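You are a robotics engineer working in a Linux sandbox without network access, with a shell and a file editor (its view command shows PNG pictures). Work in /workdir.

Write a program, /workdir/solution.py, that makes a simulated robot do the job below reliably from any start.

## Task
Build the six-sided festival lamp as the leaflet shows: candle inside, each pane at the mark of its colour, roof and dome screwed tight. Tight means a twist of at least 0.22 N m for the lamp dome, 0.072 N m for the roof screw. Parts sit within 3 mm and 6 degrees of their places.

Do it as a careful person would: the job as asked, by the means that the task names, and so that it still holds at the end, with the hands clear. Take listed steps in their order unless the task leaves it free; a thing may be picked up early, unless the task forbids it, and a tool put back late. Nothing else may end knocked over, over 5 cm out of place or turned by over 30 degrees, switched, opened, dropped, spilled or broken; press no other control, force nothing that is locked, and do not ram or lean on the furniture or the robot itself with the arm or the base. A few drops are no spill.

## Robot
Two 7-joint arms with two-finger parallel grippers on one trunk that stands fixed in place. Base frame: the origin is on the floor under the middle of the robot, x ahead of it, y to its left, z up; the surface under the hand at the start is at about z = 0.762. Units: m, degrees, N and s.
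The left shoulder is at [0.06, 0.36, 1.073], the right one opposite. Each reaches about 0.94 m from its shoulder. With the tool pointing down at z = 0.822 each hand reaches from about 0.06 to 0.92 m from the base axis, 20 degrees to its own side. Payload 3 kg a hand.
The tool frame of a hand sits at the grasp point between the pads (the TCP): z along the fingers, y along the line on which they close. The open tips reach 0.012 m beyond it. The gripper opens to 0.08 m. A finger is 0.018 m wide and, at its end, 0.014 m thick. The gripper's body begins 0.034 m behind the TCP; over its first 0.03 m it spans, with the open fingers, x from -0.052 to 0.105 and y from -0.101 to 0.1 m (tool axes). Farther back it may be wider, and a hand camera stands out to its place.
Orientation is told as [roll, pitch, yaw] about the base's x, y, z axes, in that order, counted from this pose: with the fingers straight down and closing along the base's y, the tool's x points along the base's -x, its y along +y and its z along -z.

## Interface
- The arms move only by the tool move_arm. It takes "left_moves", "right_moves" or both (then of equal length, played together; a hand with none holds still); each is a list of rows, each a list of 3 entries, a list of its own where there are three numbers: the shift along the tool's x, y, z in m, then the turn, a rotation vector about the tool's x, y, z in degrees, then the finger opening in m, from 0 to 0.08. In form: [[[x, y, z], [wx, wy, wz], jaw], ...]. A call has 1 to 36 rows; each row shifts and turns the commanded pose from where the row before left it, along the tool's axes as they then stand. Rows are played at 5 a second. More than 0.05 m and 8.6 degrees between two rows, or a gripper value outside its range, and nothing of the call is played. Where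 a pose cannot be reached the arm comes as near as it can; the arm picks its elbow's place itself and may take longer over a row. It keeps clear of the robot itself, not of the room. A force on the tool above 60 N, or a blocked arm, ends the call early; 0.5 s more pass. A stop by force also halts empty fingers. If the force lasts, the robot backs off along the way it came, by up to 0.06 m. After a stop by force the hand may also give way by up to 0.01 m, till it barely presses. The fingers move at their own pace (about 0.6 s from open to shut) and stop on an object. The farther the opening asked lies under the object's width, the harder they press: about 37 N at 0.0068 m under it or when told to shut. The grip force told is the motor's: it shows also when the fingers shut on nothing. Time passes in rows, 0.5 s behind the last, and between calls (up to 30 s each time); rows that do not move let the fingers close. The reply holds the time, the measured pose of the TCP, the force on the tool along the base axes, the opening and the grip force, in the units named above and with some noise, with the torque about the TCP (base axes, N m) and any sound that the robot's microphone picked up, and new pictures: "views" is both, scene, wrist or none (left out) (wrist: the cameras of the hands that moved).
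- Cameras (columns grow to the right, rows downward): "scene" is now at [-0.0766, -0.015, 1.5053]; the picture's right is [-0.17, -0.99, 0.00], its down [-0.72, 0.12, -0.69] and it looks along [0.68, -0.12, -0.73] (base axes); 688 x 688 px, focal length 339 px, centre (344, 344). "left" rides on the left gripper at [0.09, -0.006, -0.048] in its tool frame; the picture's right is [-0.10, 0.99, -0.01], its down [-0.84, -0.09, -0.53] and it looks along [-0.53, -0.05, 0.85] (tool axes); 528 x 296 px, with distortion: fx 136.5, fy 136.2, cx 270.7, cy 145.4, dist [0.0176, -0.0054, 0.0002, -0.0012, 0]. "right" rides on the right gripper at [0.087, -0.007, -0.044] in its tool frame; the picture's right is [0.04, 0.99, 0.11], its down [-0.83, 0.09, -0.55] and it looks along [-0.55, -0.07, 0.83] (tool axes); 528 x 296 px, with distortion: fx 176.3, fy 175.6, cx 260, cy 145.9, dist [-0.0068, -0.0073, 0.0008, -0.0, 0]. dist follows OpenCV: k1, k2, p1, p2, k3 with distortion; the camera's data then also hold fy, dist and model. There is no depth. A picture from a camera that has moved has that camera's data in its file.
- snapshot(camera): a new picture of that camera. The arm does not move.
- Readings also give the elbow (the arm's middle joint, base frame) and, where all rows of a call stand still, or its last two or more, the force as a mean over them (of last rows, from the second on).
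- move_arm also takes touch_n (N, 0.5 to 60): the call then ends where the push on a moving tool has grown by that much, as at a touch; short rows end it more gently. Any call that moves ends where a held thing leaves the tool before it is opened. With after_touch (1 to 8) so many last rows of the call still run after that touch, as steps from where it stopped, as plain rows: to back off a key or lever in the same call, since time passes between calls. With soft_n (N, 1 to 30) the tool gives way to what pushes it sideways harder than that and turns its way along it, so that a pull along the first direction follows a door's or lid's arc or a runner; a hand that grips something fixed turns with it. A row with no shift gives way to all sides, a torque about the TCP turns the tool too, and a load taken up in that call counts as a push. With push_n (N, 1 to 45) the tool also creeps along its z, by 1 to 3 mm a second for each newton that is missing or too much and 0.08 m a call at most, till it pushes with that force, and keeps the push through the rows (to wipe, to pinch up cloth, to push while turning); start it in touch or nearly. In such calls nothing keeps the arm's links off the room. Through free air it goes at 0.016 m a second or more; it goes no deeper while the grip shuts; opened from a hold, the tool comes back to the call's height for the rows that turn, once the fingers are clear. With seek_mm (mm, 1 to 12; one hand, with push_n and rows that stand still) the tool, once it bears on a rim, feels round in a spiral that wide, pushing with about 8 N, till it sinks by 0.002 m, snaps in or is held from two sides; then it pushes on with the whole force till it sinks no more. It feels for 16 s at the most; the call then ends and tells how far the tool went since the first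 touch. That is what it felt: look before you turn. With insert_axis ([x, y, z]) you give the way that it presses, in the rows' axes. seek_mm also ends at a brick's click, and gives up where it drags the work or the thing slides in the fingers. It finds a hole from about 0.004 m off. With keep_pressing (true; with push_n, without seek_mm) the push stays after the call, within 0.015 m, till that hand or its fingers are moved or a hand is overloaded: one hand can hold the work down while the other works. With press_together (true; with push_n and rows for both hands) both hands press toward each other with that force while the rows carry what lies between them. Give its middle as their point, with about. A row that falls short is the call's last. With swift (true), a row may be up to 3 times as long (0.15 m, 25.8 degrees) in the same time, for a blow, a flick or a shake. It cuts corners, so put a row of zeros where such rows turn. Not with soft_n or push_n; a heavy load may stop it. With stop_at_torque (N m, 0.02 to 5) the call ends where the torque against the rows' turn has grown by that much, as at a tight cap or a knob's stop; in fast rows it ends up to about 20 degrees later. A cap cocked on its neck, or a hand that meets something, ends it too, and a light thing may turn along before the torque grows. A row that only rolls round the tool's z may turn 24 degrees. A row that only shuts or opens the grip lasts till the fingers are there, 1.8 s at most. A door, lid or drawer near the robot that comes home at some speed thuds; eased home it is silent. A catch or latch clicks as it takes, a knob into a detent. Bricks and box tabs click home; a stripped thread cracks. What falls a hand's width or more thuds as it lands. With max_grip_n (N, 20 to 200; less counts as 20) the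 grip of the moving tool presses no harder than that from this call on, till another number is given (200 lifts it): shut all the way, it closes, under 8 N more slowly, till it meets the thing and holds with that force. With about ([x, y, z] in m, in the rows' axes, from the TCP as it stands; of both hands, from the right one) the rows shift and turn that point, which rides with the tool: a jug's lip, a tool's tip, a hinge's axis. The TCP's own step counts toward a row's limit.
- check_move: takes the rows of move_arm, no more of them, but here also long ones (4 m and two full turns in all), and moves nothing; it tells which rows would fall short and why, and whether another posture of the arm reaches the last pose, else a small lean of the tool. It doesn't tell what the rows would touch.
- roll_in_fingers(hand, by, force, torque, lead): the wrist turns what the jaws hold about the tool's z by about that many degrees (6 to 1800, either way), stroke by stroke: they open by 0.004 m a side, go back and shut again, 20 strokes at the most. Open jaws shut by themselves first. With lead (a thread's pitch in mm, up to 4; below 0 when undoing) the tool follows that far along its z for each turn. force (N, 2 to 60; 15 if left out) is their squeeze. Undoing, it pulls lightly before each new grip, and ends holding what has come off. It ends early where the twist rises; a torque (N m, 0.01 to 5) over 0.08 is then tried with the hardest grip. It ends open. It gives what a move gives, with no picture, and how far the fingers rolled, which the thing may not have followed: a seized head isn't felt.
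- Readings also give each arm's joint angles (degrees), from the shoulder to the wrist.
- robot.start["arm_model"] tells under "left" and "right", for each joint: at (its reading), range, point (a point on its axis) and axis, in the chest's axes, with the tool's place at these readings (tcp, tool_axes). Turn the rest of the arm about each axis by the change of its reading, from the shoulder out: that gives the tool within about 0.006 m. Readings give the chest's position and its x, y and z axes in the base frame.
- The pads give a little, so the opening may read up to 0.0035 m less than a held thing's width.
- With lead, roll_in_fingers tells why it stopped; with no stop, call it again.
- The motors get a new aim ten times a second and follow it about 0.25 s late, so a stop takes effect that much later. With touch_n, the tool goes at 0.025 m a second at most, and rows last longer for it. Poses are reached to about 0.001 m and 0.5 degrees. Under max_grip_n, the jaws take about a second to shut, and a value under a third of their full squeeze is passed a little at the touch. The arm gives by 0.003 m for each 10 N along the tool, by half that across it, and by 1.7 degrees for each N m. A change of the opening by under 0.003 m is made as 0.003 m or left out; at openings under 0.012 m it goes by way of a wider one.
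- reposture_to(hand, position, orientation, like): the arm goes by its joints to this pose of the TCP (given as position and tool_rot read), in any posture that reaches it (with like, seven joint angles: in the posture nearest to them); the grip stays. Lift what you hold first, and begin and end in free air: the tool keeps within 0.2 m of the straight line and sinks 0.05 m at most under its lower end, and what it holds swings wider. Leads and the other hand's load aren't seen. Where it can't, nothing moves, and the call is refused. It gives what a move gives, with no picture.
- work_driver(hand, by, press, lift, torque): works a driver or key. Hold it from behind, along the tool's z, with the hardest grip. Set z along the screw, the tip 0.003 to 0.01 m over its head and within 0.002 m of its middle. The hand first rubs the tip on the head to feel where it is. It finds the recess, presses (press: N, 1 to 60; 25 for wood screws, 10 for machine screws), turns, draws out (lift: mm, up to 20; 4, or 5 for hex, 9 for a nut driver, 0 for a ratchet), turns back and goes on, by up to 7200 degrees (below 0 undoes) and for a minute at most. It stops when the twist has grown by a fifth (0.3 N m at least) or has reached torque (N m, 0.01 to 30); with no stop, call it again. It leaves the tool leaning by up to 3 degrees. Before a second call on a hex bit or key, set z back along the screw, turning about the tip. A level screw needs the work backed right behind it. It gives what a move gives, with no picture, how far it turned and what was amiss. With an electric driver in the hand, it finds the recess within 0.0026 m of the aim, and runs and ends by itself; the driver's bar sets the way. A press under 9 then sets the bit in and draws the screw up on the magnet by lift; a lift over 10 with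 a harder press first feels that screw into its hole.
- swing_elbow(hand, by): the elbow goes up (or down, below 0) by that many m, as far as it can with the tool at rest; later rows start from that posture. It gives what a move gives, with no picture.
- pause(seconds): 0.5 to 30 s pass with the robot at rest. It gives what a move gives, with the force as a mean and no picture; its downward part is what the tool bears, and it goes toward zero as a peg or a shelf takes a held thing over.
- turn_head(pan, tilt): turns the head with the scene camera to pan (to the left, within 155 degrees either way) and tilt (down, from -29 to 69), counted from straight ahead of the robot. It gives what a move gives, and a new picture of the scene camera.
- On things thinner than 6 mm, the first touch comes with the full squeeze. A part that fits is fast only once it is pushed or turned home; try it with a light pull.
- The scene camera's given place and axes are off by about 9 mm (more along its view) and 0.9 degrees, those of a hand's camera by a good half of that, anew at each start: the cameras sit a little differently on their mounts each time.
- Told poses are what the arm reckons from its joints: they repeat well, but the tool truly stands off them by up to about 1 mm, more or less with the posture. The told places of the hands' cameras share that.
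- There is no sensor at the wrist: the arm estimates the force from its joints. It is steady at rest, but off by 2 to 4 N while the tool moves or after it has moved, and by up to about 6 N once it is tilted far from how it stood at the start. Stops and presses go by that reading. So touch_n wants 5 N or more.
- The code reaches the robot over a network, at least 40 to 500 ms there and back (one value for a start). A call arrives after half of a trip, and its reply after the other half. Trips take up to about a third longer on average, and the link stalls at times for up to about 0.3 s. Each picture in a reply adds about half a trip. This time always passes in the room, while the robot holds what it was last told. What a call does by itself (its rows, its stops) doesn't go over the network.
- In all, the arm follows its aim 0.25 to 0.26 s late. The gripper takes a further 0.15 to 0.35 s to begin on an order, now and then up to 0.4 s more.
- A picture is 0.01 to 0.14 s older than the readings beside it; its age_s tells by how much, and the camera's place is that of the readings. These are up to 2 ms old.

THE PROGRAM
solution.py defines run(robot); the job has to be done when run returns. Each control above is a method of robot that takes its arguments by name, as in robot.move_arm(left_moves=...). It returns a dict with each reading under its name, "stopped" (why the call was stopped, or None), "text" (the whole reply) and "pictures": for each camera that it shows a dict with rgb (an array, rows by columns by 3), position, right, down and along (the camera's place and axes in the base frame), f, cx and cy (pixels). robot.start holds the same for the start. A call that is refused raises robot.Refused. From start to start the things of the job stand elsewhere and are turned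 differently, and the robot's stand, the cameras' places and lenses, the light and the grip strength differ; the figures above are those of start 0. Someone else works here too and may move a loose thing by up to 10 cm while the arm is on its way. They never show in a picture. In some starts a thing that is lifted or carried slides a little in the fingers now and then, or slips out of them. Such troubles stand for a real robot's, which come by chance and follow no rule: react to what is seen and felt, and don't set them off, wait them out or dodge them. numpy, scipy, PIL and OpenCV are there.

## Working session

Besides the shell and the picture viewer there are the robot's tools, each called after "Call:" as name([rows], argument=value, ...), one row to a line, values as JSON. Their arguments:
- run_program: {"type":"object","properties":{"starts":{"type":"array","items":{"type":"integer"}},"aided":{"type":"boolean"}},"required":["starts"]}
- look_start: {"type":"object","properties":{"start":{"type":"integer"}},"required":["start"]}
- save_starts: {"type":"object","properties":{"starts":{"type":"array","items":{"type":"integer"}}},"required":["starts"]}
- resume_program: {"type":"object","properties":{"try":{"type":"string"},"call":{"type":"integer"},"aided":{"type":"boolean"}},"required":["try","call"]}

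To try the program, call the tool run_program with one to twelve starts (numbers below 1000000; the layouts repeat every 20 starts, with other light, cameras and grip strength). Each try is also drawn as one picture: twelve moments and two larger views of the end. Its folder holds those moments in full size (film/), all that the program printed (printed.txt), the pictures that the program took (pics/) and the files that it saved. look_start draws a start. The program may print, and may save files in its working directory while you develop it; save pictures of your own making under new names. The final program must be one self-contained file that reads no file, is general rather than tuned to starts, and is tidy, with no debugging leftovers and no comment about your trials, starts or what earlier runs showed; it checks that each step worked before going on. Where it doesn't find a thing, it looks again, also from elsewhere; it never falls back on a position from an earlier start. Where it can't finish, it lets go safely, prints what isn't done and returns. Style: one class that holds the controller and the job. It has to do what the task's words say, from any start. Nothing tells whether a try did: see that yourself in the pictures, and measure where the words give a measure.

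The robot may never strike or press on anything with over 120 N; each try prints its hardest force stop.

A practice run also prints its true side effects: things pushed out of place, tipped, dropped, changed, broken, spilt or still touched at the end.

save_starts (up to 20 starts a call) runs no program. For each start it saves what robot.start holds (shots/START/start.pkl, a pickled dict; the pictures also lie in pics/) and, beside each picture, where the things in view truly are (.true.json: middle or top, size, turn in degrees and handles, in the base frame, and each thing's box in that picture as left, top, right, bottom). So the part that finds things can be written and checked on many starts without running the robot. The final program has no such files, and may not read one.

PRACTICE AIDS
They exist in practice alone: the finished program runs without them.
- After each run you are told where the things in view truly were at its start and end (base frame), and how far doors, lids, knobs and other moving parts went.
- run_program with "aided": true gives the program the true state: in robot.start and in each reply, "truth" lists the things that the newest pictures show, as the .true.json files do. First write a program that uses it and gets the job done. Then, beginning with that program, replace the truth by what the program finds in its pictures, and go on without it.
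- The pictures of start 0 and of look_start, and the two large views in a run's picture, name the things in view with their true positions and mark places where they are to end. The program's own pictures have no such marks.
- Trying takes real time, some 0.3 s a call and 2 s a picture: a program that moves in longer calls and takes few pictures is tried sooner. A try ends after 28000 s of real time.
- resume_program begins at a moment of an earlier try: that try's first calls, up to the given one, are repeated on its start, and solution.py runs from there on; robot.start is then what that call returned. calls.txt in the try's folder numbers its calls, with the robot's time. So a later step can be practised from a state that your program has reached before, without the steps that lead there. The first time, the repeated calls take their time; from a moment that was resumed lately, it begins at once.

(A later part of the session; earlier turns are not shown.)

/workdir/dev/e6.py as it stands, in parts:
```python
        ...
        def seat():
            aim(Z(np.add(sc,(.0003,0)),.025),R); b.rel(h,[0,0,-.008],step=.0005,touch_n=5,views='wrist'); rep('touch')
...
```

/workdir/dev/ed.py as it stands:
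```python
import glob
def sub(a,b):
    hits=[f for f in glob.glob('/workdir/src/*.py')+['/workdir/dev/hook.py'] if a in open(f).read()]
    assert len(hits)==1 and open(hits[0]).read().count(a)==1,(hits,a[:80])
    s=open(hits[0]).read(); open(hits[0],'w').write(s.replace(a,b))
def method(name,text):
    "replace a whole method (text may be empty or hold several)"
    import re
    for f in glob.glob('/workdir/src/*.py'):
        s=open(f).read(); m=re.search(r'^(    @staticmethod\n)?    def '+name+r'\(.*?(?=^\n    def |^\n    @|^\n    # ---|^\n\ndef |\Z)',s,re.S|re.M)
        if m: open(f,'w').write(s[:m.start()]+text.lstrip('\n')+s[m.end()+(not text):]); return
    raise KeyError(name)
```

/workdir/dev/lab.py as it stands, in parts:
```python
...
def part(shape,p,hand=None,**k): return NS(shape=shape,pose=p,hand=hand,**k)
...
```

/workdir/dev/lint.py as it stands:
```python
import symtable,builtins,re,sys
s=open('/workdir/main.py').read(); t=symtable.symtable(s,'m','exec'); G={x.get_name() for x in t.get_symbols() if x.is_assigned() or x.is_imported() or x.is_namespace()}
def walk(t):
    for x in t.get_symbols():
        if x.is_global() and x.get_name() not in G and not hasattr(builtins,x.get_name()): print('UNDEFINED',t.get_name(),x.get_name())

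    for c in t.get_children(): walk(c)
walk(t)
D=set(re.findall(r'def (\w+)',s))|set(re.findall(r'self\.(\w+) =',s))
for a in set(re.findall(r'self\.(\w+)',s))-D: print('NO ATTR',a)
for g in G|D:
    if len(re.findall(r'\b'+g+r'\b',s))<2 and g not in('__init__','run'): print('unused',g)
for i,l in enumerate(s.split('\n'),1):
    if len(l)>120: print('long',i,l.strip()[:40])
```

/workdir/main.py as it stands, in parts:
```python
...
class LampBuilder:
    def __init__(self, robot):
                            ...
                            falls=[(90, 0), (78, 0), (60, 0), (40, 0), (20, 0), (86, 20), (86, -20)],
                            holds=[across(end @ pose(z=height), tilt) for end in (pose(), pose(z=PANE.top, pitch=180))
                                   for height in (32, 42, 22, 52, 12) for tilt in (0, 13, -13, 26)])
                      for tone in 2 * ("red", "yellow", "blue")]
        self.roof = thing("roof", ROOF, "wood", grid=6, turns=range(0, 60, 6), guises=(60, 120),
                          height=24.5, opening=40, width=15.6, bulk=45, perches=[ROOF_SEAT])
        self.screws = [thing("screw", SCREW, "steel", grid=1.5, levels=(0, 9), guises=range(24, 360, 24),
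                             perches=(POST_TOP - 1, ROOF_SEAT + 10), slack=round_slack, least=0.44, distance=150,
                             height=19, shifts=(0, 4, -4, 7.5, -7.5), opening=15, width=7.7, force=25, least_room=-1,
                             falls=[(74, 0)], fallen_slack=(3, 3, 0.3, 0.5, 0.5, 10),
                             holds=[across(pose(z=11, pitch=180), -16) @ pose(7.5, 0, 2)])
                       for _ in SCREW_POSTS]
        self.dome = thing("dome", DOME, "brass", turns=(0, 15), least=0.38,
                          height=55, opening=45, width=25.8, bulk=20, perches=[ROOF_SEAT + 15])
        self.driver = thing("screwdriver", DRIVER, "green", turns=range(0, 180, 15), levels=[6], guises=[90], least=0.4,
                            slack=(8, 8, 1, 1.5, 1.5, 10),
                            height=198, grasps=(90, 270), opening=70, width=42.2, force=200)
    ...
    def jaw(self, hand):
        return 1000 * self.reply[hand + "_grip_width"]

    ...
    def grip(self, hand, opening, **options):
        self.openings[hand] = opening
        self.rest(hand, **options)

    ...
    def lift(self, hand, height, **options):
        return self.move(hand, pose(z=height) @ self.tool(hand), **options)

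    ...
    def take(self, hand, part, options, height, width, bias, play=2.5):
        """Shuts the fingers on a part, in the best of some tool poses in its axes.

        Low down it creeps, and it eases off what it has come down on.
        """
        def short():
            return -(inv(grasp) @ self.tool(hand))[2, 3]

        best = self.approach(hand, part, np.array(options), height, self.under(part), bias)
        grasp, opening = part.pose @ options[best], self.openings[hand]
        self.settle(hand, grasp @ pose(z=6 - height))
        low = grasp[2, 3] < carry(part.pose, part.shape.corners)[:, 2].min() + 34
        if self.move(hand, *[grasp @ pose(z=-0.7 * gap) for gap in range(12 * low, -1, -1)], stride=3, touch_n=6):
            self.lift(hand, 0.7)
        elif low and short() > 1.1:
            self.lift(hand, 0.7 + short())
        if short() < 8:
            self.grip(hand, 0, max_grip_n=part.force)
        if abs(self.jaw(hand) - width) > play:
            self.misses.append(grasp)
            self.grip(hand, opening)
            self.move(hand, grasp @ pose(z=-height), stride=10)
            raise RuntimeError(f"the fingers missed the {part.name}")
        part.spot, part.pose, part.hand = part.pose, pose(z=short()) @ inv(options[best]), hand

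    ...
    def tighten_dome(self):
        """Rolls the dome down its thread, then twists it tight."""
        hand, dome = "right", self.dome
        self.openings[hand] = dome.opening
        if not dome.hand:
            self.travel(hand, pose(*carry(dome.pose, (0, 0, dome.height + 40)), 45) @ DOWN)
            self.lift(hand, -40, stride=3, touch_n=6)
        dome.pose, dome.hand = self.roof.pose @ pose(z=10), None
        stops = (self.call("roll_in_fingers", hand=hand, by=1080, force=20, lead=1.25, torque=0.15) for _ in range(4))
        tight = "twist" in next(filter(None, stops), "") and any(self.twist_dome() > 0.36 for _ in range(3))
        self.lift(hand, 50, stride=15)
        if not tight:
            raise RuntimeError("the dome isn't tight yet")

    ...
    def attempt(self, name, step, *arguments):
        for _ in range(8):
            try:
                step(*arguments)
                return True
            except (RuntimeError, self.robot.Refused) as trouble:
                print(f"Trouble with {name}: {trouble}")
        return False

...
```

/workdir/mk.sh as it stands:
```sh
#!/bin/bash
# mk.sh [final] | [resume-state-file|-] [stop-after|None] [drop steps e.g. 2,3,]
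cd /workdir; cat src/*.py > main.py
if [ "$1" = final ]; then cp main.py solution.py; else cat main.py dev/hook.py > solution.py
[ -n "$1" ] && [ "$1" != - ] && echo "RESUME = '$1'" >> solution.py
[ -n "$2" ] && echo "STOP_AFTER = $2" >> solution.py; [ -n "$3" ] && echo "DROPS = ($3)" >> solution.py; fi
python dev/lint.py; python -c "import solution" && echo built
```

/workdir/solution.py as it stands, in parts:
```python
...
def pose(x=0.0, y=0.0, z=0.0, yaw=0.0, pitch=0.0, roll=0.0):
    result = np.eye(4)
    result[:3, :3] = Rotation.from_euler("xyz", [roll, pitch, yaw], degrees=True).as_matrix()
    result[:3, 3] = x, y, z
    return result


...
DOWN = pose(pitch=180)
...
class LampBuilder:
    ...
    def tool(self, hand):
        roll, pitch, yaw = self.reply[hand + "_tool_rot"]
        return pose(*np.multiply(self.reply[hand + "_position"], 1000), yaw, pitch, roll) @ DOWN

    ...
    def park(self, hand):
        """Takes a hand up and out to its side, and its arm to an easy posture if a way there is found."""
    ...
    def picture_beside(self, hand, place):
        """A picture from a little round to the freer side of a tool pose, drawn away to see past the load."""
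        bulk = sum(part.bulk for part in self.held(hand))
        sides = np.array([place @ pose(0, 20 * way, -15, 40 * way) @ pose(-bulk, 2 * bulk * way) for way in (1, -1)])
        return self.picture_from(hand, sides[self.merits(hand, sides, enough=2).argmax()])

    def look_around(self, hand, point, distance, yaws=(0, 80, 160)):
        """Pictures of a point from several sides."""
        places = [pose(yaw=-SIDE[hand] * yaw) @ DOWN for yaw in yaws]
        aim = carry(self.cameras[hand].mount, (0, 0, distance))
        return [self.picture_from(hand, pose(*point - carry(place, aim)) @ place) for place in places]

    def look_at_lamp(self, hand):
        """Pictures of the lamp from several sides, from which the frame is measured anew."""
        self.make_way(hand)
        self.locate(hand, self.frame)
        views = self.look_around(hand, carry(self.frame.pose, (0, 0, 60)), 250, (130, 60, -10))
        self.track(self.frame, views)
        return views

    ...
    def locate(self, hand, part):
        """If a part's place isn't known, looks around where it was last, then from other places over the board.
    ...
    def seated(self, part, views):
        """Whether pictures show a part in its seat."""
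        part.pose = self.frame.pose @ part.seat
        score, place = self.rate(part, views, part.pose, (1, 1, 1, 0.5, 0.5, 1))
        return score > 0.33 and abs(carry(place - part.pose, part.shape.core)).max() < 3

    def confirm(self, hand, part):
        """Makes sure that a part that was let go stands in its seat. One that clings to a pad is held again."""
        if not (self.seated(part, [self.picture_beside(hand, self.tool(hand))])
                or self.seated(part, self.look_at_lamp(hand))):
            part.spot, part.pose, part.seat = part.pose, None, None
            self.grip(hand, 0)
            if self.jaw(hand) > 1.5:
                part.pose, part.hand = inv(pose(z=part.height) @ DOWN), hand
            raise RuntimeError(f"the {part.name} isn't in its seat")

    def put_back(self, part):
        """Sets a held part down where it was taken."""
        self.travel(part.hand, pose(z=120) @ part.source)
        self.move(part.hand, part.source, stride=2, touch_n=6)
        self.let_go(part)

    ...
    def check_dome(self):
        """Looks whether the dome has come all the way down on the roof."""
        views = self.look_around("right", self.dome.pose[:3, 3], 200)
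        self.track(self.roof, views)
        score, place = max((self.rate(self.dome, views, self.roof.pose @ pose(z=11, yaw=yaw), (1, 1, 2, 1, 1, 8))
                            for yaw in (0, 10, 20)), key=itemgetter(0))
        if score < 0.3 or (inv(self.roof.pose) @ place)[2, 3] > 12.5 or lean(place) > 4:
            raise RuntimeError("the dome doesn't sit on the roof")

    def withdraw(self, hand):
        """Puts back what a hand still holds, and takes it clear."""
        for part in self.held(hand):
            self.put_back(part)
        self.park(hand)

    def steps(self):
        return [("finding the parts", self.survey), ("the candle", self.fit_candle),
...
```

View /workdir/tmp/m.png

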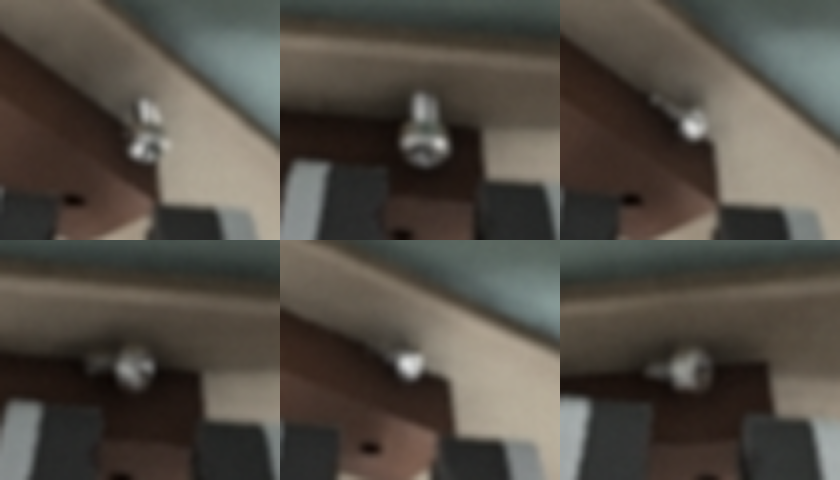

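```bash
cd /workdir/dev && cat > e.py <<'E'
from ed import *
sub('''        if abs(self.jaw(hand) - width) > play:
            self.misses.append(grasp)
''','''        if abs(self.jaw(hand) - width) > play:
            self.misses.append(grasp)
            # Fingers that shut beside a part may have toppled it.
            if not self.openings[hand]:
                part.spot, part.pose = part.pose, None
''')
sub('shifts=(0, 4, -4, 7.5, -7.5)','shifts=(0, 4, -4, 6.5, -6.5)')
sub('''        self.lift(hand, 50, stride=15)
        if not tight''','''        self.grip(hand, dome.opening)
        self.lift(hand, 50, stride=15)
        if not tight''')
sub('''        for _ in range(8):
            try:''','''        for _ in range(10):
            try:''')
E
python e.py; cd ..; ./mk.sh /workdir/runs/069_start177/state11.pkl -1
```

```text
built
```

Call:
resume_program(try="069_start177", call=322)

```text
start 177: the program ran to its end; ended at 677 s after 29 calls; force stops 0; side effects: none; picture: runs/070_start177/film.png
truly, at the start (base frame, m): yellow mosaic pane middle [0.494, 0.114, 0.797], turned -90.0 degrees; red mosaic pane middle [0.563, 0.225, 0.797], turned 105.0 degrees; blue mosaic pane middle [0.505, 0.235, 0.797], turned -171.0 degrees; yellow mosaic pane middle [0.658, 0.23, 0.797], turned -168.0 degrees; red mosaic pane middle [0.677, 0.107, 0.8], turned -90.0 degrees; blue mosaic pane middle [0.584, 0.114, 0.797], turned -90.0 degrees; battery candle middle [0.547, -0.223, 0.793], turned -54.0 degrees; lamp roof middle [0.49, -0.361, 0.763], turned -62.0 degrees; roof screw middle [0.438, -0.185, 0.751], turned 124.0 degrees; roof screw middle [0.434, -0.211, 0.751], turned 119.0 degrees; lamp dome middle [0.699, -0.254, 0.78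], turned -68.0 degrees; electric cross screwdriver middle [0.617, -0.376, 0.904], turned -125.0 degrees; way bar (green end pushed in: it drives in; red: o middle [0.614, -0.374, 0.853], slid to 0.005 (shut -0.005, open 0.005); electric cross screwdriver shaft middle [0.619, -0.377, 0.8], turned to -0.0 degrees (shut 0.0, open 360.0); tool block middle [0.62, -0.376, 0.78], turned -99.0 degrees; lamp frame middle [0.597, -0.054, 0.806], turned -94.0 degrees
truly, at the end (base frame, m): yellow mosaic pane middle [0.654, -0.059, 0.813], turned -94.0 degrees; red mosaic pane middle [0.565, -0.101, 0.813], turned 146.0 degrees; blue mosaic pane middle [0.573, -0.002, 0.813], turned 25.0 degrees; yellow mosaic pane middle [0.54, -0.049, 0.813], turned 86.0 degrees; red mosaic pane middle [0.629, -0.006, 0.813], turned -34.0 degrees; blue mosaic pane middle [0.621, -0.106, 0.813], turned -154.0 degrees; battery candle middle [0.597, -0.054, 0.809], turned -85.0 degrees; lamp roof middle [0.598, -0.053, 0.879], turned -94.0 degrees; roof screw middle [0.592, -0.12, 0.872], turned -179.0 degrees; roof screw middle [0.602, 0.012, 0.872], turned -176.0 degrees; lamp dome middle [0.699, -0.254, 0.78], turned -68.0 degrees; electric cross screwdriver middle [0.617, -0.377, 0.904], turned -125.0 degrees; way bar (green end pushed in: it drives in; red: o middle [0.614, -0.374, 0.853], slid to 0.005 (shut -0.005, open 0.005)
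truly, parts that move: way bar (green end pushed in: it drives in; red: o slides from -5 (shut) to 5 (open) mm: 5 at the start, 5 to 5 on the way, 5 at the end; electric cross screwdriver shaft turns from 0 (shut) to 360 (open) degrees: -0 at the start, -0 to -0 on the way, -0 at the end
[351] The lamp is built.
[351] sim 677s real 112s
```

Call:
resume_program(try="069_start177", call=332)

```text
start 177: the program ran to its end; ended at 816 s after 80 calls; force stops 0; side effects: none; picture: runs/071_start177/film.png
truly, at the start (base frame, m): yellow mosaic pane middle [0.494, 0.114, 0.797], turned -90.0 degrees; red mosaic pane middle [0.563, 0.225, 0.797], turned 105.0 degrees; blue mosaic pane middle [0.505, 0.235, 0.797], turned -171.0 degrees; yellow mosaic pane middle [0.658, 0.23, 0.797], turned -168.0 degrees; red mosaic pane middle [0.677, 0.107, 0.8], turned -90.0 degrees; blue mosaic pane middle [0.584, 0.114, 0.797], turned -90.0 degrees; battery candle middle [0.547, -0.223, 0.793], turned -54.0 degrees; lamp roof middle [0.49, -0.361, 0.763], turned -62.0 degrees; roof screw middle [0.438, -0.185, 0.751], turned 124.0 degrees; roof screw middle [0.434, -0.211, 0.751], turned 119.0 degrees; lamp dome middle [0.699, -0.254, 0.78], turned -68.0 degrees; electric cross screwdriver middle [0.617, -0.376, 0.904], turned -125.0 degrees; way bar (green end pushed in: it drives in; red: o middle [0.614, -0.374, 0.853], slid to 0.005 (shut -0.005, open 0.005); electric cross screwdriver shaft middle [0.619, -0.377, 0.8], turned to -0.0 degrees (shut 0.0, open 360.0); tool block middle [0.62, -0.376, 0.78], turned -99.0 degrees; lamp frame middle [0.597, -0.054, 0.806], turned -94.0 degrees
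truly, at the end (base frame, m): red mosaic pane middle [0.566, -0.101, 0.813], turned 146.0 degrees; blue mosaic pane middle [0.573, -0.002, 0.813], turned 26.0 degrees; yellow mosaic pane middle [0.541, -0.05, 0.813], turned 86.0 degrees; red mosaic pane middle [0.63, -0.006, 0.813], turned -34.0 degrees; blue mosaic pane middle [0.623, -0.105, 0.813], turned -154.0 degrees; lamp roof middle [0.598, -0.053, 0.879], turned -94.0 degrees; lamp dome middle [0.7, -0.254, 0.78], turned -68.0 degrees; electric cross screwdriver middle [0.618, -0.374, 0.904], turned -125.0 degrees
truly, parts that move: way bar (green end pushed in: it drives in; red: o slides from -5 (shut) to 5 (open) mm: 5 at the start, 5 to 5 on the way, 5 at the end; electric cross screwdriver shaft turns from 0 (shut) to 360 (open) degrees: -0 at the start, -0 to -0 on the way, -0 at the end
[327] Trouble with starting screw 2: the screw isn't where it was seen
[402] The lamp is built.
[402] sim 816s real 265s
```

```bash
cd /workdir/dev && cat > e.py <<'E'
from ed import *
method('confirm','''
    def confirm(self, hand, part):
        """Makes sure that a part that was let go stands in its seat. One that clings to a pad is held again."""
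        with suppress(RuntimeError):
            if (self.seated(part, [self.picture_beside(hand, self.tool(hand))])
                    or self.seated(part, self.look_at_lamp(hand))):
                return
        part.spot, part.pose, part.seat = part.pose, None, None
        self.grip(hand, 0)
        if self.jaw(hand) > 1.5:
            part.pose, part.hand = inv(pose(z=part.height) @ DOWN), hand
        raise RuntimeError(f"the {part.name} isn't seen in its seat")
''')
sub('''        views = self.look_around("right", self.dome.pose[:3, 3], 200)
''','''        self.locate("right", self.roof)
        views = self.look_around("right", self.dome.pose[:3, 3], 200)
''')
sub('''            self.put_back(part)
        self.park(hand)
''','''            self.put_back(part)
        if self.board is not None:
            self.park(hand)
''')
E
python e.py; cd ..; ./mk.sh final; wc -l solution.py; awk 'length>120' solution.py | wc -l; grep -n -i -E "debug|todo|layout|trial|pickle|open\(|truth|start [0-9]|earlier run" solution.py; grep -n "print(" solution.py; grep -n "^ *# " solution.py | grep -v -- "-----" | cut -c1-130; rm -rf tmp/src_final1; cp -r src tmp/src_final1
```

```text
built
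1332 solution.py
0
1319:                print(f"Trouble with {name}: {trouble}")
1328:        print("Not done: " + ", ".join(step[0] for step in steps) if steps else "The lamp is built.")
128:# The left shoulder; the sixth joint's place beside and behind the TCP; the middle of the seventh joint's range.
137:# The leaflet's order of the sides: front, back, front right, back left, front left, back right.
139:# Shifts along and across a slot, tried in turn while a pane catches.
174:# Bounds on hue, saturation and brightness (as a share of the picture's median).
183:# In the axes of the frame on its board: the board, the height of the small stands on it, and the leaflet's easel.
197:        # How it is looked for: grid step, turns and heights tried, how much higher it would stand and lie on the lamp,
198:        # turns that look nearly alike, slack of the fit, least score, viewing distance.
201:        # How it is taken: height of the TCP on it, turns and shifts of the tool, opening, width, grip force,
202:        # how far the hand draws away to see past it, and the least room in which the hand feels its way to it.
204:        # The angles by which it may have toppled, and the slack of the fit and the tool poses that take it then.
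815:        # A thin part is seen end-on, so its distance from the camera is best left as it was taken.
953:            # Fingers that shut beside a part may have toppled it.
```

Call:
run_program(starts=[300,301,302,303,304,305,306,307,308,309])

```text
start 300: the program ran to its end; ended at 959 s after 433 calls; force stops 0; side effects: none; picture: runs/072_start300/film.png
truly, at the start (base frame, m): blue mosaic pane middle [0.657, 0.068, 0.824], turned -79.0 degrees; red mosaic pane middle [0.497, 0.047, 0.824], turned 12.0 degrees; yellow mosaic pane middle [0.678, 0.166, 0.824], turned 11.0 degrees; blue mosaic pane middle [0.587, 0.046, 0.824], turned 175.0 degrees; red mosaic pane middle [0.588, 0.166, 0.824], turned 153.0 degrees; yellow mosaic pane middle [0.498, 0.167, 0.824], turned -146.0 degrees; battery candle middle [0.552, -0.291, 0.82], turned -55.0 degrees; lamp roof middle [0.513, -0.414, 0.791], turned 21.0 degrees; roof screw middle [0.461, -0.253, 0.788], turned -170.0 degrees; roof screw middle [0.461, -0.283, 0.788], turned -139.0 degrees; lamp dome middle [0.714, -0.333, 0.807], turned -159.0 degrees; electric cross screwdriver middle [0.669, -0.459, 0.931], turned -90.0 degrees; way bar (green end pushed in: it drives in; red: o middle [0.664, -0.459, 0.881], slid to 0.005 (shut -0.005, open 0.005); electric cross screwdriver shaft middle [0.67, -0.459, 0.827], turned to 0.0 degrees (shut 0.0, open 360.0); tool block middle [0.67, -0.459, 0.807], turned -90.0 degrees; lamp frame middle [0.606, -0.124, 0.833], turned -90.0 degrees
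truly, at the end (base frame, m): blue mosaic pane middle [0.551, -0.121, 0.84], turned -91.0 degrees; red mosaic pane middle [0.578, -0.171, 0.84], turned 149.0 degrees; yellow mosaic pane middle [0.58, -0.073, 0.84], turned 28.0 degrees; blue mosaic pane middle [0.665, -0.124, 0.84], turned -91.0 degrees; red mosaic pane middle [0.638, -0.074, 0.84], turned 149.0 degrees; yellow mosaic pane middle [0.636, -0.173, 0.84], turned -151.0 degrees; battery candle middle [0.608, -0.124, 0.836], turned -53.0 degrees; lamp roof middle [0.609, -0.122, 0.907], turned -91.0 degrees; lamp dome middle [0.609, -0.122, 0.933], turned -107.0 degrees; electric cross screwdriver middle [0.668, -0.457, 0.931], turned -90.0 degrees; way bar (green end pushed in: it drives in; red: o middle [0.664, -0.458, 0.881], slid to 0.005 (shut -0.005, open 0.005); electric cross screwdriver shaft middle [0.67, -0.458, 0.827], turned to -3700.3 degrees (shut 0.0, open 360.0); tool block middle [0.671, -0.458, 0.807], turned -90.0 degrees
truly, parts that move: way bar (green end pushed in: it drives in; red: o slides from -5 (shut) to 5 (open) mm: 5 at the start, 5 to 5 on the way, 5 at the end; electric cross screwdriver shaft turns from 0 (shut) to 360 (open) degrees: 0 at the start, -3700.3 to 0 on the way, -3700.3 at the end
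Trouble with the candle: the candle slipped out of the fingers
The lamp is built.

start 301: the program ran to its end; ended at 969 s after 428 calls; force stops 0; side effects: none; picture: runs/072_start301/film.png
truly, at the start (base frame, m): blue mosaic pane middle [0.727, 0.238, 0.798], turned 178.0 degrees; yellow mosaic pane middle [0.52, 0.126, 0.798], turned 78.0 degrees; red mosaic pane middle [0.643, 0.123, 0.798], turned -3.0 degrees; blue mosaic pane middle [0.726, 0.118, 0.798], turned 146.0 degrees; yellow mosaic pane middle [0.561, 0.238, 0.798], turned 162.0 degrees; red mosaic pane middle [0.637, 0.239, 0.798], turned -91.0 degrees; battery candle middle [0.589, -0.2, 0.794], turned 171.0 degrees; lamp roof middle [0.56, -0.351, 0.764], turned -39.0 degrees; lamp dome middle [0.731, -0.244, 0.781], turned -8.0 degrees; electric cross screwdriver middle [0.714, -0.388, 0.905], turned -91.0 degrees; way bar (green end pushed in: it drives in; red: o middle [0.71, -0.387, 0.854], slid to 0.005 (shut -0.005, open 0.005); lamp frame middle [0.654, -0.052, 0.807], turned -91.0 degrees; lamp board middle [0.634, -0.051, 0.75], turned -91.0 degrees; electric cross screwdriver shaft middle [0.716, -0.387, 0.801], turned to 0.0 degrees (shut 0.0, open 360.0); tool block middle [0.716, -0.387, 0.781], turned -91.0 degrees
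truly, at the end (base frame, m): blue mosaic pane middle [0.599, -0.049, 0.814], turned 89.0 degrees; yellow mosaic pane middle [0.626, -0.099, 0.814], turned 149.0 degrees; red mosaic pane middle [0.683, -0.101, 0.814], turned 28.0 degrees; blue mosaic pane middle [0.713, -0.052, 0.814], turned 89.0 degrees; yellow mosaic pane middle [0.686, -0.002, 0.814], turned 149.0 degrees; red mosaic pane middle [0.629, 0.0, 0.814], turned -151.0 degrees; battery candle middle [0.657, -0.051, 0.81], turned 140.0 degrees; lamp roof middle [0.657, -0.051, 0.88], turned 88.0 degrees; lamp dome middle [0.657, -0.051, 0.907], turned 44.0 degrees; electric cross screwdriver middle [0.715, -0.386, 0.905], turned -91.0 degrees; way bar (green end pushed in: it drives in; red: o middle [0.71, -0.387, 0.854], slid to 0.005 (shut -0.005, open 0.005)
truly, parts that move: way bar (green end pushed in: it drives in; red: o slides from -5 (shut) to 5 (open) mm: 5 at the start, 5 to 5 on the way, 5 at the end; electric cross screwdriver shaft turns from 0 (shut) to 360 (open) degrees: 0 at the start, -3703.5 to 0 on the way, -3703.5 at the end
The lamp is built.

start 302: the program ran to its end; ended at 1030 s after 430 calls; force stops 0; side effects: none; picture: runs/072_start302/film.png
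truly, at the start (base frame, m): red mosaic pane middle [0.475, 0.093, 0.849], turned -5.0 degrees; blue mosaic pane middle [0.573, 0.205, 0.849], turned 170.0 degrees; yellow mosaic pane middle [0.421, 0.085, 0.849], turned 84.0 degrees; red mosaic pane middle [0.576, 0.077, 0.849], turned -172.0 degrees; blue mosaic pane middle [0.417, 0.215, 0.849], turned -153.0 degrees; yellow mosaic pane middle [0.488, 0.209, 0.849], turned 95.0 degrees; battery candle middle [0.389, -0.241, 0.845], turned -44.0 degrees; lamp roof middle [0.372, -0.348, 0.816], turned 41.0 degrees; roof screw middle [0.338, -0.199, 0.813], turned 125.0 degrees; roof screw middle [0.335, -0.229, 0.813], turned -96.0 degrees; lamp dome middle [0.53, -0.263, 0.832], turned 142.0 degrees; electric cross screwdriver middle [0.524, -0.425, 0.956], turned -96.0 degrees; way bar (green end pushed in: it drives in; red: o middle [0.519, -0.425, 0.906], slid to 0.005 (shut -0.005, open 0.005); electric cross screwdriver shaft middle [0.525, -0.425, 0.852], turned to -0.0 degrees (shut 0.0, open 360.0); tool block middle [0.525, -0.425, 0.832], turned -96.0 degrees; lamp frame middle [0.496, -0.085, 0.858], turned -96.0 degrees
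truly, at the end (base frame, m): red mosaic pane middle [0.554, -0.091, 0.865], turned 83.0 degrees; blue mosaic pane middle [0.463, -0.13, 0.865], turned -36.0 degrees; yellow mosaic pane middle [0.519, -0.137, 0.865], turned -157.0 degrees; red mosaic pane middle [0.44, -0.078, 0.865], turned -96.0 degrees; blue mosaic pane middle [0.53, -0.038, 0.865], turned -37.0 degrees; yellow mosaic pane middle [0.474, -0.031, 0.865], turned -157.0 degrees; battery candle middle [0.497, -0.084, 0.861], turned -42.0 degrees; lamp roof middle [0.497, -0.083, 0.932], turned 83.0 degrees; roof screw middle [0.504, -0.018, 0.921], turned 109.0 degrees; roof screw middle [0.489, -0.15, 0.921], turned -145.0 degrees; lamp dome middle [0.497, -0.083, 0.958], turned 158.0 degrees; electric cross screwdriver middle [0.529, -0.427, 0.956], turned -96.0 degrees; way bar (green end pushed in: it drives in; red: o middle [0.524, -0.426, 0.906], slid to 0.005 (shut -0.005, open 0.005); electric cross screwdriver shaft middle [0.529, -0.425, 0.852], turned to -3689.5 degrees (shut 0.0, open 360.0); tool block middle [0.528, -0.425, 0.832], turned -96.0 degrees
truly, parts that move: way bar (green end pushed in: it drives in; red: o slides from -5 (shut) to 5 (open) mm: 5 at the start, 5 to 5 on the way, 5 at the end; electric cross screwdriver shaft turns from 0 (shut) to 360 (open) degrees: -0 at the start, -3689.5 to -0 on the way, -3689.5 at the end
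The lamp is built.

start 303: the program ran to its end; ended at 1140 s after 420 calls; force stops 0; side effects: none; picture: runs/072_start303/film.png
truly, at the start (base frame, m): yellow mosaic pane middle [0.555, 0.1, 0.858], turned 19.0 degrees; red mosaic pane middle [0.647, 0.232, 0.858], turned -101.0 degrees; blue mosaic pane middle [0.592, 0.21, 0.858], turned -105.0 degrees; yellow mosaic pane middle [0.49, 0.22, 0.858], turned -174.0 degrees; red mosaic pane middle [0.68, 0.102, 0.858], turned 5.0 degrees; blue mosaic pane middle [0.486, 0.101, 0.858], turned 151.0 degrees; battery candle middle [0.536, -0.209, 0.854], turned -28.0 degrees; lamp roof middle [0.509, -0.346, 0.824], turned -123.0 degrees; lamp dome middle [0.692, -0.236, 0.841], turned -151.0 degrees; electric cross screwdriver middle [0.668, -0.402, 0.965], turned -89.0 degrees; way bar (green end pushed in: it drives in; red: o middle [0.664, -0.402, 0.914], slid to 0.005 (shut -0.005, open 0.005); electric cross screwdriver shaft middle [0.669, -0.402, 0.861], turned to 0.0 degrees (shut 0.0, open 360.0); lamp frame middle [0.599, -0.068, 0.867], turned -89.0 degrees; tool block middle [0.67, -0.401, 0.841], turned -89.0 degrees; lamp board middle [0.579, -0.068, 0.81], turned -89.0 degrees
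truly, at the end (base frame, m): yellow mosaic pane middle [0.658, -0.064, 0.874], turned 92.0 degrees; red mosaic pane middle [0.628, -0.016, 0.874], turned -28.0 degrees; blue mosaic pane middle [0.572, -0.018, 0.874], turned -148.0 degrees; yellow mosaic pane middle [0.544, -0.068, 0.874], turned 91.0 degrees; red mosaic pane middle [0.574, -0.117, 0.874], turned 152.0 degrees; blue mosaic pane middle [0.63, -0.115, 0.874], turned -149.0 degrees; battery candle middle [0.602, -0.067, 0.87], turned -26.0 degrees; lamp roof middle [0.601, -0.066, 0.94], turned -89.0 degrees; lamp dome middle [0.601, -0.066, 0.967], turned 167.0 degrees; electric cross screwdriver middle [0.668, -0.402, 0.965], turned -89.0 degrees; way bar (green end pushed in: it drives in; red: o middle [0.664, -0.402, 0.914], slid to 0.005 (shut -0.005, open 0.005); electric cross screwdriver shaft middle [0.67, -0.401, 0.861], turned to -3690.3 degrees (shut 0.0, open 360.0); tool block middle [0.67, -0.401, 0.841], turned -89.0 degrees
truly, parts that move: way bar (green end pushed in: it drives in; red: o slides from -5 (shut) to 5 (open) mm: 5 at the start, 5 to 5 on the way, 5 at the end; electric cross screwdriver shaft turns from 0 (shut) to 360 (open) degrees: 0 at the start, -3690.3 to 0 on the way, -3690.3 at the end
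The lamp is built.

start 304: the program ran to its end; ended at 1044 s after 428 calls; force stops 0; side effects: none; picture: runs/072_start304/film.png
truly, at the start (base frame, m): blue mosaic pane middle [0.586, 0.159, 0.843], turned 144.0 degrees; red mosaic pane middle [0.384, 0.167, 0.843], turned -94.0 degrees; yellow mosaic pane middle [0.471, 0.061, 0.843], turned -78.0 degrees; blue mosaic pane middle [0.401, 0.048, 0.843], turned -156.0 degrees; red mosaic pane middle [0.491, 0.164, 0.843], turned -10.0 degrees; yellow mosaic pane middle [0.581, 0.039, 0.843], turned -31.0 degrees; battery candle middle [0.451, -0.268, 0.839], turned 19.0 degrees; lamp roof middle [0.39, -0.375, 0.81], turned 60.0 degrees; lamp dome middle [0.606, -0.35, 0.826], turned 10.0 degrees; electric cross screwdriver middle [0.55, -0.466, 0.95], turned -93.0 degrees; way bar (green end pushed in: it drives in; red: o middle [0.546, -0.465, 0.9], slid to 0.005 (shut -0.005, open 0.005); tool block middle [0.552, -0.465, 0.826], turned -93.0 degrees; lamp frame middle [0.503, -0.127, 0.852], turned -93.0 degrees; lamp board middle [0.483, -0.126, 0.795], turned -93.0 degrees; festival lamp leaflet middle [0.809, -0.068, 0.923], turned -86.0 degrees
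truly, at the end (base frame, m): blue mosaic pane middle [0.561, -0.13, 0.859], turned 86.0 degrees; red mosaic pane middle [0.472, -0.172, 0.859], turned -34.0 degrees; yellow mosaic pane middle [0.479, -0.074, 0.859], turned -154.0 degrees; blue mosaic pane middle [0.447, -0.121, 0.859], turned 86.0 degrees; red mosaic pane middle [0.536, -0.077, 0.859], turned 146.0 degrees; yellow mosaic pane middle [0.529, -0.177, 0.859], turned -154.0 degrees; battery candle middle [0.504, -0.126, 0.855], turned 17.0 degrees; lamp roof middle [0.504, -0.125, 0.926], turned 86.0 degrees; lamp dome middle [0.504, -0.125, 0.952], turned 71.0 degrees; electric cross screwdriver middle [0.549, -0.466, 0.95], turned -95.0 degrees; way bar (green end pushed in: it drives in; red: o middle [0.545, -0.465, 0.9], slid to 0.005 (shut -0.005, open 0.005); tool block middle [0.552, -0.465, 0.826], turned -93.0 degrees
truly, parts that move: way bar (green end pushed in: it drives in; red: o slides from -5 (shut) to 5 (open) mm: 5 at the start, 5 to 5 on the way, 5 at the end; electric cross screwdriver shaft turns from 0 (shut) to 360 (open) degrees: -0 at the start, -3749.1 to -0 on the way, -3749.1 at the end
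The lamp is built.

start 305: the program ran to its end; ended at 1013 s after 416 calls; force stops 0; side effects: none; picture: runs/072_start305/film.png
truly, at the start (base frame, m): yellow mosaic pane middle [0.52, 0.244, 0.841], turned 152.0 degrees; red mosaic pane middle [0.375, 0.226, 0.841], turned -177.0 degrees; blue mosaic pane middle [0.349, 0.116, 0.841], turned 108.0 degrees; yellow mosaic pane middle [0.434, 0.216, 0.841], turned 39.0 degrees; red mosaic pane middle [0.432, 0.108, 0.841], turned -1.0 degrees; blue mosaic pane middle [0.531, 0.126, 0.841], turned 96.0 degrees; battery candle middle [0.465, -0.174, 0.837], turned -39.0 degrees; lamp roof middle [0.424, -0.358, 0.807], turned 75.0 degrees; roof screw middle [0.354, -0.198, 0.804], turned 113.0 degrees; roof screw middle [0.356, -0.228, 0.804], turned -86.0 degrees; lamp dome middle [0.569, -0.227, 0.824], turned -16.0 degrees; electric cross screwdriver middle [0.575, -0.389, 0.948], turned -86.0 degrees; way bar (green end pushed in: it drives in; red: o middle [0.571, -0.39, 0.897], slid to 0.005 (shut -0.005, open 0.005); electric cross screwdriver shaft middle [0.577, -0.389, 0.844], turned to 0.0 degrees (shut 0.0, open 360.0); tool block middle [0.577, -0.389, 0.824], turned -86.0 degrees; lamp frame middle [0.489, -0.059, 0.85], turned -86.0 degrees
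truly, at the end (base frame, m): yellow mosaic pane middle [0.562, -0.067, 0.857], turned 82.0 degrees; red mosaic pane middle [0.54, -0.013, 0.857], turned -38.0 degrees; blue mosaic pane middle [0.526, -0.111, 0.857], turned 22.0 degrees; yellow mosaic pane middle [0.449, -0.051, 0.857], turned -98.0 degrees; red mosaic pane middle [0.47, -0.104, 0.857], turned 142.0 degrees; blue mosaic pane middle [0.484, -0.005, 0.857], turned 22.0 degrees; battery candle middle [0.505, -0.058, 0.853], turned -51.0 degrees; lamp roof middle [0.505, -0.058, 0.923], turned 82.0 degrees; lamp dome middle [0.505, -0.058, 0.95], turned 37.0 degrees; electric cross screwdriver middle [0.578, -0.386, 0.948], turned -86.0 degrees; way bar (green end pushed in: it drives in; red: o middle [0.572, -0.388, 0.897], slid to 0.005 (shut -0.005, open 0.005); electric cross screwdriver shaft middle [0.577, -0.389, 0.844], turned to -3694.4 degrees (shut 0.0, open 360.0); tool block middle [0.577, -0.389, 0.824], turned -86.0 degrees
truly, parts that move: way bar (green end pushed in: it drives in; red: o slides from -5 (shut) to 5 (open) mm: 5 at the start, 5 to 5 on the way, 5 at the end; electric cross screwdriver shaft turns from 0 (shut) to 360 (open) degrees: 0 at the start, -3694.4 to 0 on the way, -3694.4 at the end
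The lamp is built.

start 306: the program ran to its end; ended at 575 s after 331 calls; force stops 0; side effects: none; picture: runs/072_start306/film.png
truly, at the start (base frame, m): blue mosaic pane middle [0.692, 0.124, 0.802], turned 74.0 degrees; red mosaic pane middle [0.622, 0.13, 0.802], turned 172.0 degrees; yellow mosaic pane middle [0.527, 0.014, 0.802], turned -10.0 degrees; blue mosaic pane middle [0.607, 0.013, 0.802], turned -12.0 degrees; red mosaic pane middle [0.686, 0.004, 0.802], turned 170.0 degrees; yellow mosaic pane middle [0.543, 0.136, 0.802], turned 12.0 degrees; battery candle middle [0.54, -0.289, 0.798], turned -174.0 degrees; lamp roof middle [0.516, -0.487, 0.769], turned 172.0 degrees; lamp dome middle [0.714, -0.321, 0.785], turned -99.0 degrees; electric cross screwdriver middle [0.679, -0.455, 0.909], turned -94.0 degrees; way bar (green end pushed in: it drives in; red: o middle [0.675, -0.456, 0.858], slid to 0.005 (shut -0.005, open 0.005); tool block middle [0.681, -0.458, 0.785], turned -93.0 degrees; lamp frame middle [0.63, -0.153, 0.811], turned -92.0 degrees; lamp board middle [0.61, -0.16, 0.754], turned -93.0 degrees; festival lamp leaflet middle [0.901, -0.236, 0.873], turned -90.0 degrees
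truly, at the end (base frame, m): blue mosaic pane middle [0.572, -0.151, 0.818], turned -92.0 degrees; red mosaic pane middle [0.62, 0.132, 0.802], turned 171.0 degrees; yellow mosaic pane middle [0.527, 0.014, 0.802], turned -10.0 degrees; blue mosaic pane middle [0.687, -0.155, 0.818], turned 87.0 degrees; red mosaic pane middle [0.6, -0.201, 0.818], turned -33.0 degrees; yellow mosaic pane middle [0.543, 0.136, 0.802], turned 12.0 degrees; battery candle middle [0.63, -0.154, 0.814], turned 156.0 degrees; lamp roof middle [0.517, -0.487, 0.769], turned 172.0 degrees; lamp dome middle [0.714, -0.321, 0.785], turned -99.0 degrees; electric cross screwdriver middle [0.679, -0.455, 0.909], turned -94.0 degrees; way bar (green end pushed in: it drives in; red: o middle [0.675, -0.456, 0.858], slid to 0.005 (shut -0.005, open 0.005); electric cross screwdriver shaft middle [0.681, -0.458, 0.805], turned to 0.1 degrees (shut 0.0, open 360.0); tool block middle [0.681, -0.458, 0.785], turned -93.0 degrees
truly, parts that move: way bar (green end pushed in: it drives in; red: o slides from -5 (shut) to 5 (open) mm: 5 at the start, 5 to 5 on the way, 5 at the end; electric cross screwdriver shaft turns from 0 (shut) to 360 (open) degrees: 0.1 at the start, 0.1 to 0.1 on the way, 0.1 at the end
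Trouble with pane 4: the red pane catches 13 mm down its grooves
Trouble with pane 4: the red pane catches 12 mm down its grooves
Trouble with pane 4: the red pane catches 12 mm down its grooves
Trouble with pane 4: the red pane catches 12 mm down its grooves
Trouble with pane 4: the red pane catches 11 mm down its grooves
Trouble with pane 4: the red pane catches 11 mm down its grooves
Trouble with pane 4: the red pane catches 10 mm down its grooves
Trouble with pane 4: the red pane catches 11 mm down its grooves
Trouble with pane 4: the red pane catches 9 mm down its grooves
Trouble with pane 4: the red pane catches 9 mm down its grooves
Not done: pane 4, pane 5, pane 6, checking the frame, the roof, starting screw 1, starting screw 2, tightening screw 1, tightening screw 2, putting the screwdriver back, the dome, tightening the dome, checking the dome

start 307: the program ran to its end; ended at 1086 s after 412 calls; force stops 0; side effects: none; picture: runs/072_start307/film.png
truly, at the start (base frame, m): yellow mosaic pane middle [0.557, 0.105, 0.863], turned -161.0 degrees; red mosaic pane middle [0.465, -0.013, 0.863], turned 157.0 degrees; blue mosaic pane middle [0.66, 0.103, 0.863], turned 84.0 degrees; yellow mosaic pane middle [0.562, -0.01, 0.863], turned 4.0 degrees; red mosaic pane middle [0.456, 0.087, 0.863], turned 92.0 degrees; blue mosaic pane middle [0.625, -0.002, 0.863], turned -93.0 degrees; battery candle middle [0.482, -0.341, 0.859], turned 1.0 degrees; lamp roof middle [0.452, -0.489, 0.829], turned -127.0 degrees; roof screw middle [0.393, -0.309, 0.817], turned 101.0 degrees; roof screw middle [0.442, -0.337, 0.817], turned -129.0 degrees; lamp dome middle [0.642, -0.401, 0.846], turned 117.0 degrees; electric cross screwdriver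 middle [0.628, -0.523, 0.97], turned -91.0 degrees; way bar (green end pushed in: it drives in; red: o middle [0.623, -0.522, 0.919], slid to 0.005 (shut -0.005, open 0.005); electric cross screwdriver shaft middle [0.627, -0.521, 0.866], turned to 0.0 degrees (shut 0.0, open 360.0); tool block middle [0.627, -0.521, 0.846], turned -91.0 degrees; lamp frame middle [0.57, -0.185, 0.872], turned -91.0 degrees
truly, at the end (base frame, m): yellow mosaic pane middle [0.515, -0.179, 0.879], turned 85.0 degrees; red mosaic pane middle [0.604, -0.137, 0.879], turned -35.0 degrees; blue mosaic pane middle [0.548, -0.132, 0.879], turned 25.0 degrees; yellow mosaic pane middle [0.629, -0.189, 0.879], turned 85.0 degrees; red mosaic pane middle [0.539, -0.231, 0.879], turned 145.0 degrees; blue mosaic pane middle [0.597, -0.236, 0.879], turned 25.0 degrees; battery candle middle [0.572, -0.183, 0.875], turned -32.0 degrees; lamp roof middle [0.572, -0.184, 0.945], turned -95.0 degrees; lamp dome middle [0.572, -0.184, 0.972], turned -139.0 degrees; electric cross screwdriver middle [0.626, -0.52, 0.97], turned -91.0 degrees; way bar (green end pushed in: it drives in; red: o middle [0.621, -0.52, 0.919], slid to 0.005 (shut -0.005, open 0.005); electric cross screwdriver shaft middle [0.626, -0.52, 0.866], turned to -3651.2 degrees (shut 0.0, open 360.0); tool block middle [0.627, -0.521, 0.846], turned -91.0 degrees
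truly, parts that move: way bar (green end pushed in: it drives in; red: o slides from -5 (shut) to 5 (open) mm: 5 at the start, 5 to 5 on the way, 5 at the end; electric cross screwdriver shaft turns from 0 (shut) to 360 (open) degrees: 0 at the start, -3651.2 to 0 on the way, -3651.2 at the end
The lamp is built.

start 308: the program ran to its end; ended at 2520 s after 963 calls; force stops 0; side effects: none; picture: runs/072_start308/film.png
truly, at the start (base frame, m): red mosaic pane middle [0.52, 0.175, 0.853], turned -28.0 degrees; blue mosaic pane middle [0.437, 0.056, 0.853], turned -30.0 degrees; yellow mosaic pane middle [0.608, 0.049, 0.853], turned -28.0 degrees; red mosaic pane middle [0.423, 0.18, 0.853], turned -99.0 degrees; blue mosaic pane middle [0.507, 0.046, 0.853], turned 20.0 degrees; yellow mosaic pane middle [0.608, 0.146, 0.853], turned -98.0 degrees; battery candle middle [0.422, -0.297, 0.849], turned 72.0 degrees; lamp roof middle [0.425, -0.411, 0.82], turned 78.0 degrees; lamp dome middle [0.622, -0.319, 0.836], turned 25.0 degrees; electric cross screwdriver middle [0.574, -0.461, 0.96], turned -94.0 degrees; way bar (green end pushed in: it drives in; red: o middle [0.568, -0.46, 0.91], slid to 0.005 (shut -0.005, open 0.005); electric cross screwdriver shaft middle [0.573, -0.461, 0.856], turned to 0.0 degrees (shut 0.0, open 360.0); tool block middle [0.572, -0.461, 0.836], turned -94.0 degrees; lamp frame middle [0.534, -0.122, 0.862], turned -94.0 degrees; lamp board middle [0.514, -0.121, 0.805], turned -94.0 degrees; festival lamp leaflet middle [0.833, -0.08, 0.933], turned -89.0 degrees
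truly, at the end (base frame, m): red mosaic pane middle [0.477, -0.118, 0.869], turned -95.0 degrees; blue mosaic pane middle [0.501, -0.169, 0.869], turned -34.0 degrees; yellow mosaic pane middle [0.558, -0.174, 0.869], turned 26.0 degrees; red mosaic pane middle [0.591, -0.126, 0.869], turned -94.0 degrees; blue mosaic pane middle [0.566, -0.074, 0.869], turned 146.0 degrees; yellow mosaic pane middle [0.509, -0.07, 0.869], turned -154.0 degrees; battery candle middle [0.533, -0.122, 0.865], turned 72.0 degrees; lamp roof middle [0.534, -0.121, 0.936], turned 86.0 degrees; lamp dome middle [0.622, -0.319, 0.836], turned 25.0 degrees; electric cross screwdriver middle [0.574, -0.463, 0.96], turned -94.0 degrees; way bar (green end pushed in: it drives in; red: o middle [0.568, -0.461, 0.91], slid to 0.005 (shut -0.005, open 0.005); tool block middle [0.573, -0.461, 0.836], turned -94.0 degrees
truly, parts that move: way bar (green end pushed in: it drives in; red: o slides from -5 (shut) to 5 (open) mm: 5 at the start, 5 to 5 on the way, 5 at the end; electric cross screwdriver shaft turns from 0 (shut) to 360 (open) degrees: 0 at the start, 0 to 0 on the way, 0 at the end
Trouble with starting screw 1: the right hand doesn't get there
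Trouble with starting screw 1: the screw is nowhere to be seen
Trouble with starting screw 1: the screw is nowhere to be seen
Trouble with starting screw 1: the screw is nowhere to be seen
Trouble with starting screw 1: the screw is nowhere to be seen
Trouble with starting screw 1: the screw is nowhere to be seen
Trouble with starting screw 1: the screw is nowhere to be seen
Trouble with starting screw 2: there is no room for the right hand at the screw
Trouble with starting screw 2: the screw is nowhere to be seen
Trouble with starting screw 2: the screw isn't where it was seen
Trouble with starting screw 2: the screw is nowhere to be seen
Trouble with starting screw 2: the right hand doesn't get there
Trouble with starting screw 2: the screw is nowhere to be seen
Trouble with starting screw 2: the screw is nowhere to be seen
Trouble with starting screw 2: the screw is nowhere to be seen
Trouble with starting screw 2: the screw is nowhere to be seen
Trouble with starting screw 2: the screw is nowhere to be seen
Not done: starting screw 2, tightening screw 1, tightening screw 2, putting the screwdriver back, the dome, tightening the dome, checking the dome

start 309: the program ran to its end; ended at 1024 s after 409 calls; force stops 0; side effects: none; picture: runs/072_start309/film.png
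truly, at the start (base frame, m): yellow mosaic pane middle [0.631, 0.082, 0.806], turned -7.0 degrees; blue mosaic pane middle [0.462, 0.099, 0.806], turned 25.0 degrees; red mosaic pane middle [0.527, -0.006, 0.806], turned 93.0 degrees; yellow mosaic pane middle [0.632, -0.036, 0.806], turned 30.0 degrees; blue mosaic pane middle [0.552, 0.091, 0.806], turned -17.0 degrees; red mosaic pane middle [0.452, -0.021, 0.806], turned -29.0 degrees; battery candle middle [0.441, -0.338, 0.802], turned 87.0 degrees; lamp roof middle [0.409, -0.509, 0.772], turned 144.0 degrees; roof screw middle [0.392, -0.317, 0.769], turned 101.0 degrees; roof screw middle [0.39, -0.347, 0.769], turned -118.0 degrees; lamp dome middle [0.567, -0.414, 0.789], turned -165.0 degrees; electric cross screwdriver middle [0.583, -0.539, 0.913], turned -95.0 degrees; way bar (green end pushed in: it drives in; red: o middle [0.579, -0.538, 0.862], slid to 0.005 (shut -0.005, open 0.005); tool block middle [0.584, -0.539, 0.789], turned -95.0 degrees; lamp frame middle [0.548, -0.199, 0.815], turned -95.0 degrees; festival lamp leaflet middle [0.859, -0.223, 0.876], turned -106.0 degrees
truly, at the end (base frame, m): yellow mosaic pane middle [0.606, -0.204, 0.822], turned 85.0 degrees; blue mosaic pane middle [0.515, -0.246, 0.822], turned 145.0 degrees; red mosaic pane middle [0.525, -0.148, 0.822], turned 25.0 degrees; yellow mosaic pane middle [0.492, -0.195, 0.822], turned -95.0 degrees; blue mosaic pane middle [0.58, -0.152, 0.822], turned -35.0 degrees; red mosaic pane middle [0.572, -0.252, 0.822], turned 25.0 degrees; battery candle middle [0.547, -0.2, 0.818], turned 56.0 degrees; lamp roof middle [0.548, -0.2, 0.888], turned 85.0 degrees; lamp dome middle [0.548, -0.2, 0.915], turned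 -83.0 degrees; electric cross screwdriver middle [0.586, -0.54, 0.913], turned -95.0 degrees; way bar (green end pushed in: it drives in; red: o middle [0.58, -0.539, 0.862], slid to 0.005 (shut -0.005, open 0.005); tool block middle [0.585, -0.539, 0.789], turned -95.0 degrees
truly, parts that move: way bar (green end pushed in: it drives in; red: o slides from -5 (shut) to 5 (open) mm: 5 at the start, 5 to 5 on the way, 5 at the end; electric cross screwdriver shaft turns from 0 (shut) to 360 (open) degrees: -0 at the start, -3649.4 to -0 on the way, -3649.4 at the end
The lamp is built.
```

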